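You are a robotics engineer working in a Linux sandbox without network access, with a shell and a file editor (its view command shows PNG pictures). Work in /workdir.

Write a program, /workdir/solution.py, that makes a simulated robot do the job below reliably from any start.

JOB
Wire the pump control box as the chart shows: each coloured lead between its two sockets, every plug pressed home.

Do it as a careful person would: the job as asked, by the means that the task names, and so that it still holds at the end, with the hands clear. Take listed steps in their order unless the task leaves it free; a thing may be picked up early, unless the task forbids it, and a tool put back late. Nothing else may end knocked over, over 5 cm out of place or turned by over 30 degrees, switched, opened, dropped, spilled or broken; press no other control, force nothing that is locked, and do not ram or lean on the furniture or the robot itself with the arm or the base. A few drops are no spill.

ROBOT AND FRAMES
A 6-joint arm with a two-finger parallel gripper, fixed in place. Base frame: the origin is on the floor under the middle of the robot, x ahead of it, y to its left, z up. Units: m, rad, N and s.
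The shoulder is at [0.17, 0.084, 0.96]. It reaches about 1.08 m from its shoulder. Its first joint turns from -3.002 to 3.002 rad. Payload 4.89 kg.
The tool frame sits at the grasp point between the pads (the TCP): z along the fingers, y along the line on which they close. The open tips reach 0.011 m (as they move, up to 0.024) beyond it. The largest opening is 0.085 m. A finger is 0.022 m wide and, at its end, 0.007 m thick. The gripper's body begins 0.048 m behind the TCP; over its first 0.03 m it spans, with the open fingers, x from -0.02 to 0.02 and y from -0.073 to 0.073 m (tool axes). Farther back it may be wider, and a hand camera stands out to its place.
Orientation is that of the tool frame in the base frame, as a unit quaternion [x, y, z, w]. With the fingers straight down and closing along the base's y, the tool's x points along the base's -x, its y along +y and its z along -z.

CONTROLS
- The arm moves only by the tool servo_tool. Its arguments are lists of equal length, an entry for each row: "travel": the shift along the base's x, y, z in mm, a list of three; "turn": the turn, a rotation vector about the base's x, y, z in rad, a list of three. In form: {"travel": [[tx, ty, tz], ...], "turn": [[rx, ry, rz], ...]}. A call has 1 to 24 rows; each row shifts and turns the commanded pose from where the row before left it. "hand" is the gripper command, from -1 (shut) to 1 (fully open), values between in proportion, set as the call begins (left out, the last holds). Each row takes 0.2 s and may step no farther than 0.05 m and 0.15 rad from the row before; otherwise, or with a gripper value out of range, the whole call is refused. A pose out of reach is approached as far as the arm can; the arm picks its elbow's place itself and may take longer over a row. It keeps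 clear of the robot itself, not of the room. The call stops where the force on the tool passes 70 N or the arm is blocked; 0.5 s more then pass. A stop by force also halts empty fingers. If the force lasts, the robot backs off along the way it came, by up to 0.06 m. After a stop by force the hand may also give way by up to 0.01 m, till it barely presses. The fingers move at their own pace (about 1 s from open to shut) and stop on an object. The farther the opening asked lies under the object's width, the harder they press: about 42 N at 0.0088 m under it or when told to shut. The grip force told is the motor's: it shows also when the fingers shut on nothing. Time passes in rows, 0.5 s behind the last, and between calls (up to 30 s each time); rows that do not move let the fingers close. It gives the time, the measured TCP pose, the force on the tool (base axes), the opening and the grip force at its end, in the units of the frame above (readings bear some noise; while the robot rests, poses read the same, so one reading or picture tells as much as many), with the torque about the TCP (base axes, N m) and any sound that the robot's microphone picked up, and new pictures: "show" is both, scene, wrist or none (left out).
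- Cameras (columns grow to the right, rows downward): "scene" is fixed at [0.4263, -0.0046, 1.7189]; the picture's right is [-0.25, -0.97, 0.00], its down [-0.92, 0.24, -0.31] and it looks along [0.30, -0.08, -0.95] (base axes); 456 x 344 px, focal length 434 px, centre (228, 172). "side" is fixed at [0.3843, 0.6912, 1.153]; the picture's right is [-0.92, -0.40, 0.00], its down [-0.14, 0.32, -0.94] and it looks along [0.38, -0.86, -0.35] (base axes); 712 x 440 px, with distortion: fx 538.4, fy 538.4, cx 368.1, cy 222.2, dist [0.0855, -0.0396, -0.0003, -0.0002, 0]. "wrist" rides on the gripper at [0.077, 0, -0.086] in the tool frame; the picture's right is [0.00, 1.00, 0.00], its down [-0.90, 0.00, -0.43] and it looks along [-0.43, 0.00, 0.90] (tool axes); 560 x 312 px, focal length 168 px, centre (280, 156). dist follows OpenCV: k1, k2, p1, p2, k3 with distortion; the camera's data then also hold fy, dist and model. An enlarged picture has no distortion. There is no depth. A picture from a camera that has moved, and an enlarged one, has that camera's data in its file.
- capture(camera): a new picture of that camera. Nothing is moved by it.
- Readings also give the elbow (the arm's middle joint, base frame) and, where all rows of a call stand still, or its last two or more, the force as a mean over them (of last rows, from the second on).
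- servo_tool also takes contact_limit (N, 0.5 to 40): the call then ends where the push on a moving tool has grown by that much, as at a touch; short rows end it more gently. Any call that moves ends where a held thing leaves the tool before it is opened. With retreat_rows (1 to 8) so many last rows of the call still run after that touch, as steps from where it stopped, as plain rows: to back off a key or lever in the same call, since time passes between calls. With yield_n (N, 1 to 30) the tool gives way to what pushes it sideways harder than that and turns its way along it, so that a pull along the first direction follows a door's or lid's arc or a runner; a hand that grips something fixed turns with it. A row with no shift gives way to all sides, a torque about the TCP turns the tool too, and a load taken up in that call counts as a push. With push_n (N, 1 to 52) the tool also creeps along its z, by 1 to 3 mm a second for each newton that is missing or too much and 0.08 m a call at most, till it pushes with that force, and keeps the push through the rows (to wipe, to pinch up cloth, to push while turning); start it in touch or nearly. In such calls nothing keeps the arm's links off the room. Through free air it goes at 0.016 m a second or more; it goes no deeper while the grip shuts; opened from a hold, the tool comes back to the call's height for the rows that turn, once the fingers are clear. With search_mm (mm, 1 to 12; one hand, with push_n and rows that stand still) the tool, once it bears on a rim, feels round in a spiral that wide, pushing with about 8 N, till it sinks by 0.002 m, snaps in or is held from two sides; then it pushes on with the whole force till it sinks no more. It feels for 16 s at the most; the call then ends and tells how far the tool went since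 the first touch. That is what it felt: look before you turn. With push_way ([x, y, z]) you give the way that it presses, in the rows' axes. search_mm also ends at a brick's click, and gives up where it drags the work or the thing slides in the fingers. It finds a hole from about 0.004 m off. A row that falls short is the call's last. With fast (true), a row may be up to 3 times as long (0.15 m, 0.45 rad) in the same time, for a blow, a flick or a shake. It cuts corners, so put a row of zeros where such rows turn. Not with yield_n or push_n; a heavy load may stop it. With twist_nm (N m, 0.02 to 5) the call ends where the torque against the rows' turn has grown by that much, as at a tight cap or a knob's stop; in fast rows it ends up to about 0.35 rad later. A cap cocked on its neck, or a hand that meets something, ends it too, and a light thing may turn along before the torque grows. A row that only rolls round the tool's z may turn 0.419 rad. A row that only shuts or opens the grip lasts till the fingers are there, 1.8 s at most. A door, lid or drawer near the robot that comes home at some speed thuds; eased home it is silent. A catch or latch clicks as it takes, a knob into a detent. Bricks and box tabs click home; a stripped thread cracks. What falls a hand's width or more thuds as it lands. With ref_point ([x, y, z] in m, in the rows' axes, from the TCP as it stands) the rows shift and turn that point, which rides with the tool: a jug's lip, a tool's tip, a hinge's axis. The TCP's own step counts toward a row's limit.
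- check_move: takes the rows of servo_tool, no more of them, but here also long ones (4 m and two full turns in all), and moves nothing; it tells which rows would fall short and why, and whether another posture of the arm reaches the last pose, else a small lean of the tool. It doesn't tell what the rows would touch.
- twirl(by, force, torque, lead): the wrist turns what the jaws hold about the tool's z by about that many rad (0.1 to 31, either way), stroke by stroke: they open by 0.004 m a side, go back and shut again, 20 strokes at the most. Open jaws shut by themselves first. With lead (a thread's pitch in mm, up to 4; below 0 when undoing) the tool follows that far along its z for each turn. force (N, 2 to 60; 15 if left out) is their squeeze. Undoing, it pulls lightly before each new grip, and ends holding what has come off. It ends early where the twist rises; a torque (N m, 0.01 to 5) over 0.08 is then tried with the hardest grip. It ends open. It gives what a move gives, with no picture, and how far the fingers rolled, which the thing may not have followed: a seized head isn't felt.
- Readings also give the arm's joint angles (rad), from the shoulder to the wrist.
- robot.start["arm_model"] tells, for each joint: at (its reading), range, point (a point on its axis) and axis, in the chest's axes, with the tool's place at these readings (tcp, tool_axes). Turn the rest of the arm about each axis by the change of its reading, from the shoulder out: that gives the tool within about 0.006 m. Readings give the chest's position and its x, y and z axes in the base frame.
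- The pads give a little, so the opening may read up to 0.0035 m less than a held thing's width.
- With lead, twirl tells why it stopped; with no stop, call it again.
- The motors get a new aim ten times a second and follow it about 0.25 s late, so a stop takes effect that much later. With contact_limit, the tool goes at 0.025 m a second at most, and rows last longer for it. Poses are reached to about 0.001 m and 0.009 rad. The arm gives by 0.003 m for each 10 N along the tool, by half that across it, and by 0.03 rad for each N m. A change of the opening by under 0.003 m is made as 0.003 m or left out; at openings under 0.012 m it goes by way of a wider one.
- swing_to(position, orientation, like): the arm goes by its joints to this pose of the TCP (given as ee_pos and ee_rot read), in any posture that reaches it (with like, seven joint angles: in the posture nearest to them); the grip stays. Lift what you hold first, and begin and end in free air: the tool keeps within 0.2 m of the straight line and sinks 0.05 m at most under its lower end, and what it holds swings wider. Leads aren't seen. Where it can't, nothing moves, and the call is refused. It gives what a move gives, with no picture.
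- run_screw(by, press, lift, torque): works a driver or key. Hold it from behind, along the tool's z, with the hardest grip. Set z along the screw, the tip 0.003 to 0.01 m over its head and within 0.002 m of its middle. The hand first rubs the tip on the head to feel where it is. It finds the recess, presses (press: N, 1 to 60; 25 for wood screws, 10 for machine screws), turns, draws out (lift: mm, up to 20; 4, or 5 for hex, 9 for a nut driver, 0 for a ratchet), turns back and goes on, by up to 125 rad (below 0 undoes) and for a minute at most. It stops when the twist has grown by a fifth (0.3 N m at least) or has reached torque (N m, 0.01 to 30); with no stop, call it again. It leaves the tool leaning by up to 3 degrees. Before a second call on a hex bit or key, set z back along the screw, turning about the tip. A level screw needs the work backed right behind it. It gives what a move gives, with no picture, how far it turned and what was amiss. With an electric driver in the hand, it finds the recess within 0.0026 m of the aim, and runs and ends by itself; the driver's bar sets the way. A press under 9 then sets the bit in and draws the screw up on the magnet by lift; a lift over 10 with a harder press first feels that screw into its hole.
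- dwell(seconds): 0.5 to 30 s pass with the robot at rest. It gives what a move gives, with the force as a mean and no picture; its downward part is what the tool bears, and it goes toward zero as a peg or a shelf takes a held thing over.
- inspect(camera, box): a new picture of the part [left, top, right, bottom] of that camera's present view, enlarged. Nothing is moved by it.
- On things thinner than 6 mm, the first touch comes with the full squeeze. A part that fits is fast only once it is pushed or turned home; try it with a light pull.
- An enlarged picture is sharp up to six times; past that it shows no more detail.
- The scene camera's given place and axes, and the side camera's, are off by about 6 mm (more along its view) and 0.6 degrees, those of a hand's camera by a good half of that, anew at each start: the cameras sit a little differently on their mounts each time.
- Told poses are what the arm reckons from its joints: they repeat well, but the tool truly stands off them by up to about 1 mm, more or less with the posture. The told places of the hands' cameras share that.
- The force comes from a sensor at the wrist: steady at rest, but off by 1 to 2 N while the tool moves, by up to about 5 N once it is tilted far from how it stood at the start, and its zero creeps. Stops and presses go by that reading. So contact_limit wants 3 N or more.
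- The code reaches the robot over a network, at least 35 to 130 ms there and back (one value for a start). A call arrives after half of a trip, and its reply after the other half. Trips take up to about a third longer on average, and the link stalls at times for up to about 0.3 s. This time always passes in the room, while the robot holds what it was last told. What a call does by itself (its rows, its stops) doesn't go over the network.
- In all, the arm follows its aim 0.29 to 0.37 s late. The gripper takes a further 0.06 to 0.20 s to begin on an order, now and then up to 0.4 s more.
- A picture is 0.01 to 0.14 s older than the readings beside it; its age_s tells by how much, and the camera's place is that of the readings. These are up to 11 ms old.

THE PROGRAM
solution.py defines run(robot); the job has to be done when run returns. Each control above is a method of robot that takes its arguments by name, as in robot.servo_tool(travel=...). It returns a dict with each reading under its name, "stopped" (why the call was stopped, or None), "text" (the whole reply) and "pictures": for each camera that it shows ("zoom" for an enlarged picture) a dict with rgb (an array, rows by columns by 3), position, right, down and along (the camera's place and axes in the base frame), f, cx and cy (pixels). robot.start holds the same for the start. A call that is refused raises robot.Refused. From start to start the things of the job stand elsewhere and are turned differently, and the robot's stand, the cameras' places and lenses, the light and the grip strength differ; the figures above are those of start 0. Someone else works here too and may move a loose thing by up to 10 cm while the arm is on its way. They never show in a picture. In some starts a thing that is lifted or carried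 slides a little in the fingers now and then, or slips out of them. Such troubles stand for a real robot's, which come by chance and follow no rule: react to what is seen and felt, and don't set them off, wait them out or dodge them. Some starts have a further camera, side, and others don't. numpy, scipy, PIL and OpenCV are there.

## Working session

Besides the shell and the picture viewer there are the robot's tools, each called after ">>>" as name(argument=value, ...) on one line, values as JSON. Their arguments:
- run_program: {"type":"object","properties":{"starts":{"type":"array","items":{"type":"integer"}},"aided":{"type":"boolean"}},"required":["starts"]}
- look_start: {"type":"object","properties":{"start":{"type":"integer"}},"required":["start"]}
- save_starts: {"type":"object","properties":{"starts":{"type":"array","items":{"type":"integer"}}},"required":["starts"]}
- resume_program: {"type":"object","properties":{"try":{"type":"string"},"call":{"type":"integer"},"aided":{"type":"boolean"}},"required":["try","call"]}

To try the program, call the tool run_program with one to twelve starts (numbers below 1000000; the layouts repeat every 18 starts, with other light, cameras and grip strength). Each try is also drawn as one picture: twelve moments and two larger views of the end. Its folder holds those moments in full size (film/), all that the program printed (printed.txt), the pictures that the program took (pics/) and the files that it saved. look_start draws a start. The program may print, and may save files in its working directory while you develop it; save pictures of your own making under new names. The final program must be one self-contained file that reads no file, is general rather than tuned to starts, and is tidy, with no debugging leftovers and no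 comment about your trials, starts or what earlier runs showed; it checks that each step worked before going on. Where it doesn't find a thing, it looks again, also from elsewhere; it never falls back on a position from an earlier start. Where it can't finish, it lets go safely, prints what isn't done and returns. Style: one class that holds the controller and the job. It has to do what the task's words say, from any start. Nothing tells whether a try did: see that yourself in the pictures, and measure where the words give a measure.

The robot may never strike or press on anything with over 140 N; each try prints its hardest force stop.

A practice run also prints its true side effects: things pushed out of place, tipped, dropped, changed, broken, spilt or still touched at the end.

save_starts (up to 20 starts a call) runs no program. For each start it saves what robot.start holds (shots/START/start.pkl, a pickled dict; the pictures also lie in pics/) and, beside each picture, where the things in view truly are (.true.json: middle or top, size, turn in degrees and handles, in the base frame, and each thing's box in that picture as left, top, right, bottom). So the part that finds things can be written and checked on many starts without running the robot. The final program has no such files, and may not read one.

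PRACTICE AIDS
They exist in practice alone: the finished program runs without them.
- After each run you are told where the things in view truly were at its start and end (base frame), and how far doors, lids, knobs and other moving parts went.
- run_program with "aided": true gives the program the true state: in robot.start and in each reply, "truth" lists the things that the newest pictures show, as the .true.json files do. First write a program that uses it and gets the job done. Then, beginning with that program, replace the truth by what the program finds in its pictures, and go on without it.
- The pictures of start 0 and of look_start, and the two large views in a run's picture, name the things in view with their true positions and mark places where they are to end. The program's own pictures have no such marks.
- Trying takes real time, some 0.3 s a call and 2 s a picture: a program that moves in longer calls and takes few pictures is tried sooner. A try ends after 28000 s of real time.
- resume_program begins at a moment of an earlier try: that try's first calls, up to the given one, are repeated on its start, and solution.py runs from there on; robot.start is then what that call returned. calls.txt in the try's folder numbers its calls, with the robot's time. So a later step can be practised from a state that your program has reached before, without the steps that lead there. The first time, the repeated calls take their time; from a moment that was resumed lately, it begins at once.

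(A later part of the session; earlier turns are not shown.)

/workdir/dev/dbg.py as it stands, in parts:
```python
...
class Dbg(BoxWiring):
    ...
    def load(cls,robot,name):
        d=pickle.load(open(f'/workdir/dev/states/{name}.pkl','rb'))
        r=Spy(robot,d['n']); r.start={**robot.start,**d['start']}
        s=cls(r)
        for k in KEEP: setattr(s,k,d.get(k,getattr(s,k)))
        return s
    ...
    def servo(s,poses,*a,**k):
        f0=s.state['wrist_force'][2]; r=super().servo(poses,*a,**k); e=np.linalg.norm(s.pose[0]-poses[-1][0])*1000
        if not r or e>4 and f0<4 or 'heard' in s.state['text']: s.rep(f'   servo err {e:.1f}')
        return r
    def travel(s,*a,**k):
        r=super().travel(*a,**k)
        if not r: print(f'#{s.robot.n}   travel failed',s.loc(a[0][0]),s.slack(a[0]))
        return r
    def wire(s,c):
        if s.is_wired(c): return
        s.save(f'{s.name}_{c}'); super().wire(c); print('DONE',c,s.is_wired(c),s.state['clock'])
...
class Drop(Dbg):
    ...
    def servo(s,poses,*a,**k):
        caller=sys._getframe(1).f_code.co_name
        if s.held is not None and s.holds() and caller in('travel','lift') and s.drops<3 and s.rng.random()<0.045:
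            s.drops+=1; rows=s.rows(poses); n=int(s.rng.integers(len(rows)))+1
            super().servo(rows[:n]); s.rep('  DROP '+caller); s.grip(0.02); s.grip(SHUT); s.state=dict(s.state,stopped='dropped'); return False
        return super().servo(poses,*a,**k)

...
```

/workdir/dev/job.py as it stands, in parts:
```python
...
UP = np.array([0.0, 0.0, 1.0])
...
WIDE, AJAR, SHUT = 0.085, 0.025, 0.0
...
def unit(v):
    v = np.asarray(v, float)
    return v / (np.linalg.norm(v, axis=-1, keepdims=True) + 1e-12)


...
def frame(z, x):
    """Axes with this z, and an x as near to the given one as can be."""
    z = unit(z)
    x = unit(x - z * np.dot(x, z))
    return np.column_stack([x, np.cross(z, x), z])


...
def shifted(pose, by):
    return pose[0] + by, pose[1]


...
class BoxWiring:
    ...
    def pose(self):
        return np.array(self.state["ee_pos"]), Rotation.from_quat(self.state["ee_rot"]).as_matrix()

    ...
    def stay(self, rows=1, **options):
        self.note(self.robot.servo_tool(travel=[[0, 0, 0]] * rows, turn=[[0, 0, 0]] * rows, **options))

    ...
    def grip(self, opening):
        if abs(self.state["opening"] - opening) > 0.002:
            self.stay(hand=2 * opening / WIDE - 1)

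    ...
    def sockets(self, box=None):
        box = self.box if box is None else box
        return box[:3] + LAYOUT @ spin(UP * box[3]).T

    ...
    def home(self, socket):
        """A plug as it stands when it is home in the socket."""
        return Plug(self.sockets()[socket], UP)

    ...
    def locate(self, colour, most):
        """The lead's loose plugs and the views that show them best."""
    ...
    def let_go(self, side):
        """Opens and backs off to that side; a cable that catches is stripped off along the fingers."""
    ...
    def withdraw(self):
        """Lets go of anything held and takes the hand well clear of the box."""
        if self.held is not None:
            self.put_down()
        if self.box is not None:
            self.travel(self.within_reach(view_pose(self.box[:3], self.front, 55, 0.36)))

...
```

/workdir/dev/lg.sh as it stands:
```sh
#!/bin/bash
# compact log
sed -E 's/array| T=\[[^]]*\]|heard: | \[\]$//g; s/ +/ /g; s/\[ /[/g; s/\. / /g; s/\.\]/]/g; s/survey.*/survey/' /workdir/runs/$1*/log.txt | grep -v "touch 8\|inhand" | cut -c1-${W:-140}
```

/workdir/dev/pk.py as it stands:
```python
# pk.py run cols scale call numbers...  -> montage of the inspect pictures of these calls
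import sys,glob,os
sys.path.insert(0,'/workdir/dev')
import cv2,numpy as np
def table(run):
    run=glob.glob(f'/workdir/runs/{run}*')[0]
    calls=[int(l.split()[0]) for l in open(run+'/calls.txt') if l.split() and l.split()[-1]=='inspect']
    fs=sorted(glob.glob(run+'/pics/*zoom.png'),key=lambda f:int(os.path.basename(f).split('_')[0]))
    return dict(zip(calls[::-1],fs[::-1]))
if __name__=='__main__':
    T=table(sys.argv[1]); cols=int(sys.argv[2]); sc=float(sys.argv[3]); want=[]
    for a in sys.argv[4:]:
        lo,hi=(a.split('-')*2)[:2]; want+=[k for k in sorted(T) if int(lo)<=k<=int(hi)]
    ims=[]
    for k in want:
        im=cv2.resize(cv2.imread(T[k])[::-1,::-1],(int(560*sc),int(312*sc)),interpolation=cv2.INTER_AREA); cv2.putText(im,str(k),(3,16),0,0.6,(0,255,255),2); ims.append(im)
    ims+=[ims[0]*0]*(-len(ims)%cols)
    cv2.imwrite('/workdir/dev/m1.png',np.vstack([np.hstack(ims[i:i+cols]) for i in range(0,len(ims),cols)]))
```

```bash
cd /workdir; W=125 dev/lg.sh 045_start5 | awk '/_black call/{f=1} /DONE black/{print; exit} f' | cut -c1-125; for s in 4 6 7; do echo "--- $s"; W=110 dev/lg.sh 045_start$s | grep -A3 "CRUSH\|AGAIN" | grep -v "^--" | head -24; done
```

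```text
== 045_start5_black call 21
#25 look black [205 -117 -36] (70, 50) ['1.06 (179 -103 -36|-0.01 -1.00 0.00)', '1.06 (221 -103 -36|-0.01 -1.00 0.00)']
#31 take True [179 -103 -36] 75 -1 5.5 0.012
#35 servo err 27.0 t=67.8 at=[60.4 -300.1 -35.5] F=[0.5, -0.9, 0.8] open=0.012 stop=TOUCH
#37 put down t=71.7 at=[33.2 -347.4 12.8] F=[-0.1, -0.9, -0.4] open=0.0253 stop=None
#37 laid (60 -300 -36|-0.50 -0.87 0.00) 1.0
#41 look black [54 -310 -36] (70, 50) ['1.06 (60 -302 -36|-0.57 -0.82 0.00)']
#46 take True [60 -302 -36] 35 -35 6.0 0.012
#51 partner (([11., 28., -27]), ([-0.18, 0.17, 0.97]))
 seat motor COM 15 spot [54 -60 0]
#58 press 22 118.5 [58.5 -116.4 0.3] 21.5 ['snap']
#67 look black [54 -60 22] (22, 13) ['0.98 (42 -62 9|0.23 -0.14 0.96)']
 CRUSH black 25 59 -14
#74 take False [42 -62 9] 25 59 0.0249
#78 look black [45 -63 21] (22, 13) ['0.64 (18 -63 -5|0.37 0.07 0.93)']
#82 look black [45 -63 21] (62, 45) ['0.85 (15 -64 -9|0.50 0.06 0.86)']
#91 survey
#95 look black [-92 154 -36] (70, 55) ['0.50 (-92 143 6|0.96 -0.09 -0.25)']
#99 look black [-92 154 -36] (38, 26) ['0.61 (-112 143 1|0.28 -0.95 -0.15)']
#103 look black [14 -23 6] (70, 55) ['0.84 (15 -63 -7|0.53 0.05 0.85)']
#107 look black [14 -23 6] (38, 26) ['0.57 (31 -64 -9|-0.75 0.48 0.45)']
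#111 look black [14 55 6] (70, 55) ['0.55 (3 84 16|-0.31 -0.43 0.85)']
#115 look black [14 55 6] (38, 26) ['0.57 (8 13 9|0.03 -0.99 -0.17)']
#119 look black [115 126 -36] (70, 50) ['0.67 (94 144 -9|0.07 -0.99 0.09)']
 CRUSH black 60 -5 23
#124 servo err 7.9 t=231.9 at=[3.8 -59.8 27.7] F=[0.2, -0.1, 1.6] open=0.0243 stop=TOUCH
#125 take False [15 -64 -9] 60 -5 0.0243
#129 look black [21 -63 1] (22, 13) ['0.62 (17 -63 -3|0.52 0.08 0.85)']
#133 look black [21 -63 1] (62, 45) ['0.66 (20 -16 -4|0.04 -1.00 -0.07)']
#142 survey
#146 look black [14 68 6] (70, 55) ['0.62 (85 88 1|0.66 0.28 -0.69)']
#150 look black [14 68 6] (38, 26) ['0.60 (14 80 4|-0.74 0.17 -0.65)']
#154 look black [20 -62 6] (70, 55) ['0.72 (15 -63 -9|0.50 0.06 0.86)']
#158 look black [20 -62 6] (38, 26) ['0.70 (23 -67 -1|-0.62 0.73 0.29)']
#162 look black [-92 -155 -36] (70, 50) ['0.53 (-92 -106 -20|-0.43 -0.18 0.88)']
#167 servo err 5.6 t=307.5 at=[6.2 -60.2 27.2] F=[2.5, 0.2, 1.6] open=0.0249 stop=TOUCH
#168 servo err 43.6 t=308.5 at=[4.7 -60.3 27.7] F=[-1.2, 0.4, 2.0] open=0.0249 stop=TOUCH
#169 servo err 21.3 t=309.6 at=[5.9 -60.2 27.2] F=[2.0, 0.8, 0.6] open=0.0249 stop=TOUCH
#170 take False [15 -63 -9] 60 -4 0.0249
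#174 look black [21 -63 2] (22, 13) ['0.60 (7 -70 12|0.70 0.39 -0.59)']
#178 look black [21 -63 2] (62, 45) ['0.68 (14 -66 2|0.40 0.82 -0.41)']
#187 survey
#191 look black [110 72 -36] (70, 50) ['0.61 (96 5 -12|0.05 -0.99 0.10)']
#195 look black [55 -94 6] (70, 55) ['0.64 (15 -64 -9|0.44 0.06 0.89)']
#199 look black [55 -94 6] (38, 26) ['0.66 (21 -29 -5|-0.08 1.00 0.03)']
#203 look black [17 17 6] (70, 55) ['0.73 (2 77 25|-0.47 -0.44 0.76)']
#207 look black [17 17 6] (38, 26) ['0.58 (19 9 1|-0.40 -0.90 0.15)']
#210 take False [2 77 25] 35 -23 0.0253
#214 look black [-4 72 34] (22, 13) ['0.54 (10 78 4|-0.84 0.40 -0.36)']
#218 look black [-4 72 34] (62, 45) ['0.72 (27 -0 -12|-0.52 -0.58 0.63)']
#227 survey
#231 look black [-98 138 -8] (70, 55) ['0.55 (-97 138 -9|-0.51 -0.03 0.86)']
#235 look black [-98 138 -8] (38, 26) ['0.69 (-96 140 -8|-0.77 -0.46 0.44)']
#239 look black [14 -23 6] (70, 55) ['0.60 (15 -63 -7|0.46 0.05 0.89)']
#243 look black [14 -23 6] (38, 26) ['0.59 (9 -63 7|0.38 0.87 -0.31)']
#247 look black [14 54 6] (70, 55) ['0.65 (3 84 16|-0.33 -0.29 0.90)']
#251 look black [14 54 6] (38, 26) ['0.54 (32 38 -12|-0.73 -0.45 0.51)']
#255 look black [115 126 -36] (70, 50) ['0.64 (90 144 -5|0.27 -0.95 -0.12)']
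#255 FREE black motor COM
#259 look black [58 -116 12] (22, 13) ['0.99 (58 -116 0|0.07 -0.01 1.00)']
#265 take True [58 -116 0] 35 -55 5.2 0.0131
#266 servo err 0.6 t=489.7 at=[57.9 -116.3 79.6] F=[-0.4, 1.4, 1.0] open=0.0127 stop=None ['pop']
#269 servo err 24.4 t=497.6 at=[20.6 -339.8 -35.2] F=[-0.1, -2.6, 1.9] open=0.0127 stop=TOUCH
#271 put down t=501.6 at=[-14.8 -400.3 1.8] F=[-0.6, -2.5, 0.1] open=0.0249 stop=None
#271 laid (20 -340 -36|-0.50 -0.87 0.00) 0.0
#275 look black [14 -350 -36] (70, 50) ['1.04 (-32 -358 -36|0.89 -0.46 0.00)', '0.94 (17 -345 -36|-0.39 -0.90 0.20)']
#280 take True [17 -345 -36] 35 -154 5.5 0.0127
#285 partner (([3., 36., -57]), ([-0.05, 0.22, 0.97]))
 seat motor COM 0 spot [63 -42 0]
#292 press 22 550.5 [59 -116.3 -0.3] 20.5 ['snap']
#301 look black [63 -42 22] (22, 13) ['0.99 (58 -46 10|0.21 -0.12 0.97)']
#306 take True [58 -46 10] 35 1 5.5 0.012
 seat overload OUT 0 spot [63 -42 0]
#311 press 22 579.7 [53.3 -62.7 -0 ] 21.9 ['snap']
#322 rise True bla:0.0/0.0 bla:0.0/0.0
DONE black True 590.5
--- 4
 CRUSH red 25 30 -10
#120 take True [56 25 10] 25 30 6.4 0.0119
#126 look red [56 24 22] (22, 13) ['1.00 (56 27 10|0.08 -0.12 0.99)']
 CRUSH red 25 24 -9
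#131 take True [56 27 10] 25 24 5.3 0.0125
#137 look red [57 26 22] (22, 13) ['1.00 (57 29 10|0.11 -0.16 0.98)']
#142 take True [57 29 10] 35 5 5.0 0.0128
 CRUSH blue 25 -62 -20
#291 take False [-28 43 9] 25 -62 0.0249
#295 look blue [-26 47 20] (22, 13) ['0.86 (-29 44 9|0.43 0.23 0.87)']
 CRUSH blue 25 -45 -24
#302 take False [-29 44 9] 25 -45 0.0249
#306 look blue [-24 47 19] (22, 13) ['0.99 (2 50 9|0.33 0.22 0.92)']
#311 take True [2 50 9] 35 12 5.7 0.0119
#332 AGAIN blue mains N
#337 take True [-5 116 3] 35 0 6.8 0.0128
#339 press 22 578.8 [-5.1 115.6 0.2] 22.7
#340 press 30 581.0 [-5 115.6 -0.3] 28.0
--- 6
 CRUSH brown 25 29 -10
#170 take True [46 117 9] 25 29 5.6 0.0135
#176 look brown [48 115 21] (22, 13) ['0.99 (36 119 9|0.42 -0.17 0.89)']
 CRUSH brown 25 22 -13
#181 take True [36 119 9] 25 22 6.1 0.0129
#187 look brown [41 117 20] (22, 13) ['0.99 (36 119 9|0.41 -0.17 0.90)']
#192 take True [36 119 9] 35 10 5.9 0.0129
 CRUSH orange 25 90 -25
#244 take False [-26 -58 10] 25 90 0.0249
#248 look orange [-25 -60 22] (22, 13) ['0.56 (-87 -73 -28|0.65 0.29 0.70)']
#252 look orange [-25 -60 22] (62, 45) ['0.61 (-88 -73 -29|0.63 0.28 0.72)']
 CRUSH orange 25 10 3
#271 take True [-87 -73 -29] 25 10 6.2 0.0129
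#277 look orange [-79 -70 -21] (22, 13)
#281 look orange [-79 -70 -21] (62, 45) ['1.00 (-87 -73 -29|0.65 0.30 0.70)']
#307 AGAIN orange motor START
#312 take True [16 -116 1] 35 0 5.8 0.0129
#314 press 22 564.4 [16.4 -116.2 -1 ] 20.7
#315 press 30 566.7 [16.2 -116.5 -2.9] 28.2
--- 7
 CRUSH red 25 -93 -23
#140 take False [47 -27 10] 25 -93 0.0248
#144 look red [47 -25 22] (22, 13) ['0.87 (48 -30 10|-0.00 0.11 0.99)']
 CRUSH red 25 -98 -26
#151 take False [48 -30 10] 25 -98 0.0248
#155 look red [48 -29 22] (22, 13) ['0.86 (47 -34 10|-0.08 0.14 0.99)']
#160 take True [47 -34 10] 35 1 5.1 0.0128
 CRUSH green 25 -32 -25
#429 take True [-175 34 -35] 25 -32 5.7 0.0128
#435 look green [-165 37 -28] (70, 50) ['1.00 (-174 34 -36|0.81 0.23 0.54)']
 CRUSH green 25 -32 -25
#440 take True [-174 34 -36] 25 -32 5.9 0.0133
#446 look green [-164 36 -30] (70, 50) ['1.00 (-174 32 -36|0.81 0.25 0.53)']
#451 take True [-174 32 -36] 35 52 6.5 0.0128
```

```bash
cd /workdir; cat > solution.py <<'E'
import sys; sys.path.insert(0,'/workdir/dev')
from dbg import *
def run(robot):
    s=Dbg.load(robot,'113_red'); s.robot.n=152; s.stay(); s.name='x'
    R=s.pose[1]
    s.servo([shifted(s.pose,-0.012*s.front-0.004*UP)],contact_limit=7)
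    s.let_go(unit(-R[:,2]*[1,1,0.1]))
    s.loose['red']=[(0,s.home(5))]
    plugs,views=s.locate('red',1)
    # press the arch down and back with the palm
    R=frame(-UP-0.25*s.front*-1,s.front); mid=s.sockets()[[4,5]].mean(0)
    s.grip(SHUT); s.travel((mid+0.11*UP,R)); s.servo([(mid+0.034*UP-0.025*s.front,R)],contact_limit=9); s.servo([(mid+0.13*UP,R)]); s.grip(AJAR)
    with open('log.txt','w',buffering=1) as f:
        import contextlib
        with contextlib.redirect_stdout(f):
            for i in range(2): s.wire('red')
            s.withdraw()
E
```

```text
(no output)
```

>>> resume_program(try="042_start113", call=152)

```text
start 113: the program ran to its end; ended at 677 s after 209 calls; force stops 0; side effects: none; picture: runs/046_start113/film.png
truly, at the start (base frame, m): brown lead middle [0.909, 0.302, 0.743]; brown plug middle [0.91, 0.239, 0.746], turned -18.0 degrees; brown plug middle [0.87, 0.252, 0.746], turned -18.0 degrees; red lead middle [0.778, 0.393, 0.743]; red plug middle [0.807, 0.337, 0.746], turned 8.0 degrees; red plug middle [0.766, 0.331, 0.746], turned 8.0 degrees; blue lead middle [0.738, 0.32, 0.743]; blue plug middle [0.777, 0.265, 0.746], turned 15.0 degrees; blue plug middle [0.737, 0.254, 0.746], turned 15.0 degrees; green lead middle [0.65, 0.44, 0.742]; green plug middle [0.629, 0.347, 0.746], turned -25.0 degrees; green plug middle [0.591, 0.364, 0.746], turned -25.0 degrees; black lead middle [0.969, -0.095, 0.743]; black plug middle [0.991, -0.035, 0.746], turned 0.0 degrees; black plug middle [0.949, -0.035, 0.746], turned 0.0 degrees; orange lead middle [0.877, -0.176, 0.743]
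truly, at the end (base frame, m): brown lead middle [0.909, 0.302, 0.743]; brown plug middle [0.91, 0.239, 0.746], turned -18.0 degrees; brown plug middle [0.87, 0.252, 0.746], turned -18.0 degrees; red lead middle [0.818, 0.074, 0.849]; red plug middle [0.823, 0.104, 0.794], turned -164.0 degrees; red plug middle [0.823, 0.056, 0.794], turned 113.0 degrees; blue lead middle [0.738, 0.32, 0.743]; blue plug middle [0.777, 0.265, 0.746], turned 15.0 degrees; blue plug middle [0.737, 0.254, 0.746], turned 15.0 degrees; green lead middle [0.65, 0.44, 0.742]; green plug middle [0.629, 0.347, 0.746], turned -25.0 degrees; green plug middle [0.591, 0.364, 0.746], turned -25.0 degrees; black lead middle [0.83, -0.008, 0.853]; black plug middle [0.823, 0.018, 0.794], turned 66.0 degrees; black plug middle [0.828, -0.036, 0.794], turned 37.0 degrees; orange lead middle [0.877, -0.176, 0.743]
#159 look red [ 53. -24.  12.] (22, 13) ['0.85 (32 -28 6|0.95 0.22 0.23)']
```

```bash
cd /workdir; W=125 dev/lg.sh 046_start113 | head -60; python3 dev/pk.py 046_start113 6 0.5 153-300
```

```text
== x_red call 164
#168 look red [43 -25 9] (22, 13) ['0.81 (28 -30 7|0.97 0.21 0.13)']
#172 look red [43 -25 9] (62, 45) ['0.96 (28 -30 7|0.96 0.25 0.16)']
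#172 FREE red switch OUT
#176 look red [53 24 12] (22, 13) ['1.00 (53 24 0|-0.01 0.05 1.00)', '0.89 (28 -30 6|0.96 0.25 0.14)']
#181 take True [53 24 0] 35 -80 6.5 0.0125
#182 servo err 0.6 t=332.9 at=[52.6 24.2 80.3] F=[-0.5, -1.5, -0.1] open=0.0125 stop=None ['pop']
#186 servo err 23.7 t=342.8 at=[59.3 259.4 -34.6] F=[-1.7, -1.0, 0.7] open=0.0125 stop=TOUCH
#188 put down t=346.4 at=[24.5 319.5 1 ] F=[-1.4, -1.6, 0.4] open=0.0252 stop=None
#188 laid (60 260 -36|-0.50 0.86 0.00) 0.0
#192 look red [54 270 -36] (70, 50) ['1.04 (48 268 -36|-0.42 0.91 0.00)', '1.01 (57 326 -36|-0.79 -0.61 0.00)']
#197 take True [57 326 -36] 45 -52 5.4 0.0127
#204 partner None
 seat overload IN 0 spot [57 27 0]
#211 press 22 397.6 [53.8 -24.6 0.7] 22.2 ['snap']
#219 look red [57 27 22] (22, 13) ['0.60 (4 -42 12|0.83 0.17 -0.54)']
#223 look red [57 27 22] (62, 45) ['0.70 (15 -22 -8|0.28 -0.81 0.52)']
#232 survey
#236 look red [16 -32 6] (70, 55) ['0.91 (15 -22 -8|0.30 -0.81 0.50)']
#236 FREE red overload IN
#240 look red [53 -24 12] (22, 13) ['1.00 (54 -24 0|-0.07 0.00 1.00)']
#246 take True [54 -24 0] 35 -121 5.7 0.0127
#247 servo err 0.7 t=465.8 at=[53.1 -23.9 80.7] F=[-0.6, -0.8, 0.0] open=0.0127 stop=None ['pop']
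#250 servo err 23.7 t=473.4 at=[59.8 -300.1 -35.4] F=[-1.1, 1.3, 0.3] open=0.0125 stop=TOUCH
#252 put down t=477.0 at=[25.2 -359.9 1.2] F=[-0.8, 1.4, -0.5] open=0.0252 stop=None
#252 laid (60 -300 -36|-0.50 -0.87 0.00) 0.0
#256 look red [54 -310 -36] (70, 50) ['1.00 (38 -317 -36|-0.45 -0.87 0.21)']
#261 take True [38 -317 -36] 35 -77 5.3 0.0125
#273 partner None
 seat switch OUT -90 spot [48 -27 0]
#280 press 22 531.0 [53.9 23.1 -0.6] 21.8 ['snap']
#289 look red [48 -27 22] (22, 13) ['0.91 (56 -9 6|0.80 0.48 0.37)']
#289 FREE red switch OUT
#293 look red [53 24 12] (22, 13) ['0.96 (53 24 0|0.01 0.05 1.00)', '0.89 (55 -9 6|0.80 0.48 0.37)']
#298 take True [53 24 0] 35 -64 5.7 0.0127
#299 servo err 0.5 t=565.9 at=[53.8 24.8 80.5] F=[-0.6, -0.6, -0.7] open=0.0127 stop=None ['pop']
#303 servo err 25.0 t=576.1 at=[100.2 299.9 -34.2] F=[-1.1, 0.4, 1.6] open=0.0127 stop=TOUCH
#305 put down t=579.7 at=[38.4 334.3 2 ] F=[-0.5, -0.1, -0.8] open=0.0255 stop=None
#305 laid (100 300 -36|-0.87 0.50 0.00) 0.0
#309 look red [90 306 -36] (70, 50) ['1.02 (78 365 -36|-0.40 -0.92 0.00)', '1.00 (94 304 -36|-0.79 0.57 0.22)']
#314 take True [78 365 -36] 45 -24 5.4 0.0125
#320 partner None
 seat overload IN 0 spot [63 48 0]
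#327 press 22 630.7 [53.8 -24.9 -0 ] 20.3 ['snap']
#336 look red [63 48 22] (22, 13) ['0.87 (96 -19 16|-0.71 -0.38 0.59)']
#341 take True [96 -19 16] 45 -97 5.9 0.0127
 seat switch OUT 0 spot [63 48 0]
#346 press 22 664.1 [53.9 23.3 -0.5] 21.3 ['snap']
== x_check call 350
#360 CHECK True red:0.0/0.0 red:0.0/0.0 bla:0.0/0.0 bla:0.0/0.0
DONE red True 673.9
```

View /workdir/dev/m1.png

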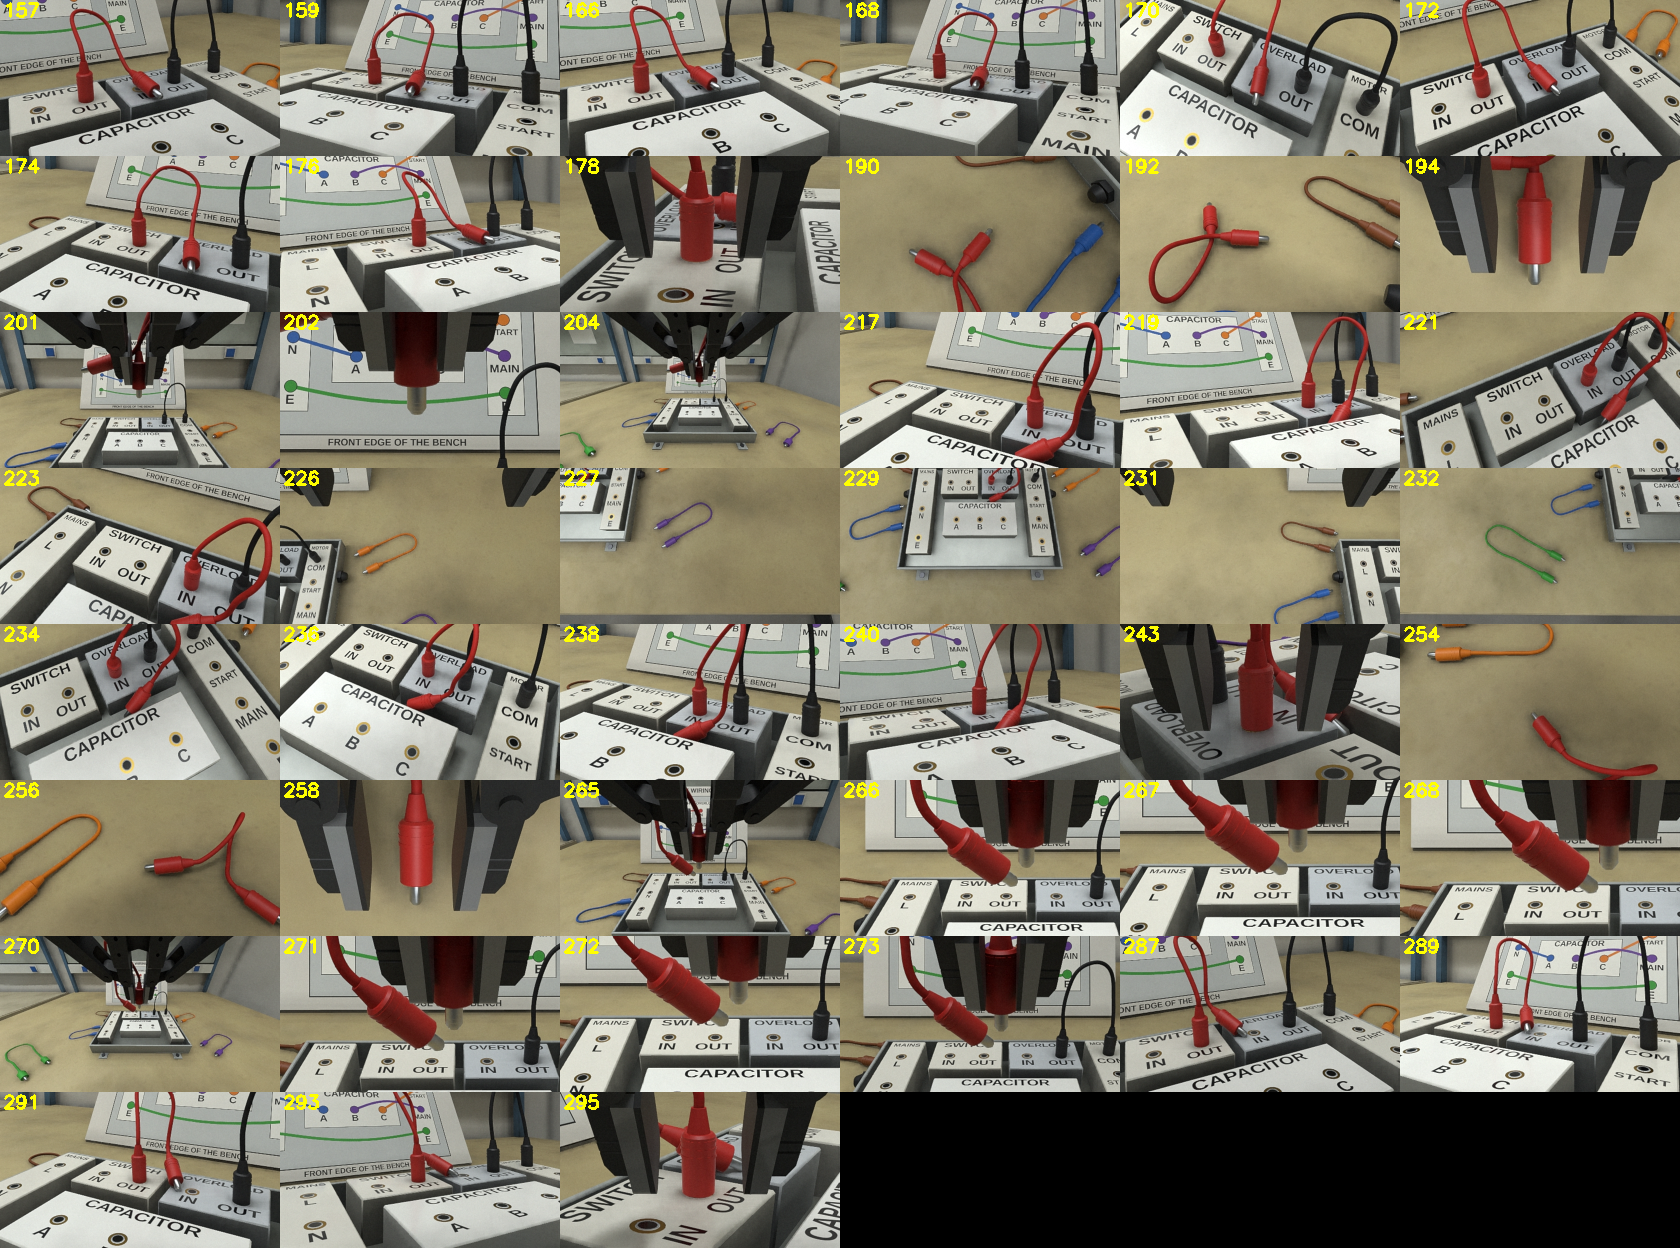

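```bash
cd /workdir; ls; ls dev; wc -l dev/job.py; cp dev/job.py dev/job_v9.py; cat solution.py
```

```text
dev
pics
runs
shots
solution.py
start0
__pycache__
core.py
dbg.py
job.py
job_v1.py
job_v2.py
job_v3.py
job_v4.py
job_v5.py
job_v6.py
job_v7.py
job_v8.py
last.sh
lg.sh
lib.py
m1.png
m2.png
mont.py
odd.py
pk.py
plugs.py
rebuild.py
rs.sh
states
stub.py
t1.py
t10.py
t11.py
t12.py
t13.py
t14.py
t15.py
t16.py
t17.py
t18.py
t19.py
t2.py
t20.py
t21.py
t22.py
t23.py
t24.py
t25.py
t26.py
t27.py
t28.py
t29.py
t3.py
t30.py
t4.py
t5.py
t6.py
t7.py
t8.py
t9.py
vis.py
1432 dev/job.py
import sys; sys.path.insert(0,'/workdir/dev')
from dbg import *
def run(robot):
    s=Dbg.load(robot,'113_red'); s.robot.n=152; s.stay(); s.name='x'
    R=s.pose[1]
    s.servo([shifted(s.pose,-0.012*s.front-0.004*UP)],contact_limit=7)
    s.let_go(unit(-R[:,2]*[1,1,0.1]))
    s.loose['red']=[(0,s.home(5))]
    plugs,views=s.locate('red',1)
    # press the arch down and back with the palm
    R=frame(-UP-0.25*s.front*-1,s.front); mid=s.sockets()[[4,5]].mean(0)
    s.grip(SHUT); s.travel((mid+0.11*UP,R)); s.servo([(mid+0.034*UP-0.025*s.front,R)],contact_limit=9); s.servo([(mid+0.13*UP,R)]); s.grip(AJAR)
    with open('log.txt','w',buffering=1) as f:
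        import contextlib
        with contextlib.redirect_stdout(f):
            for i in range(2): s.wire('red')
            s.withdraw()
```

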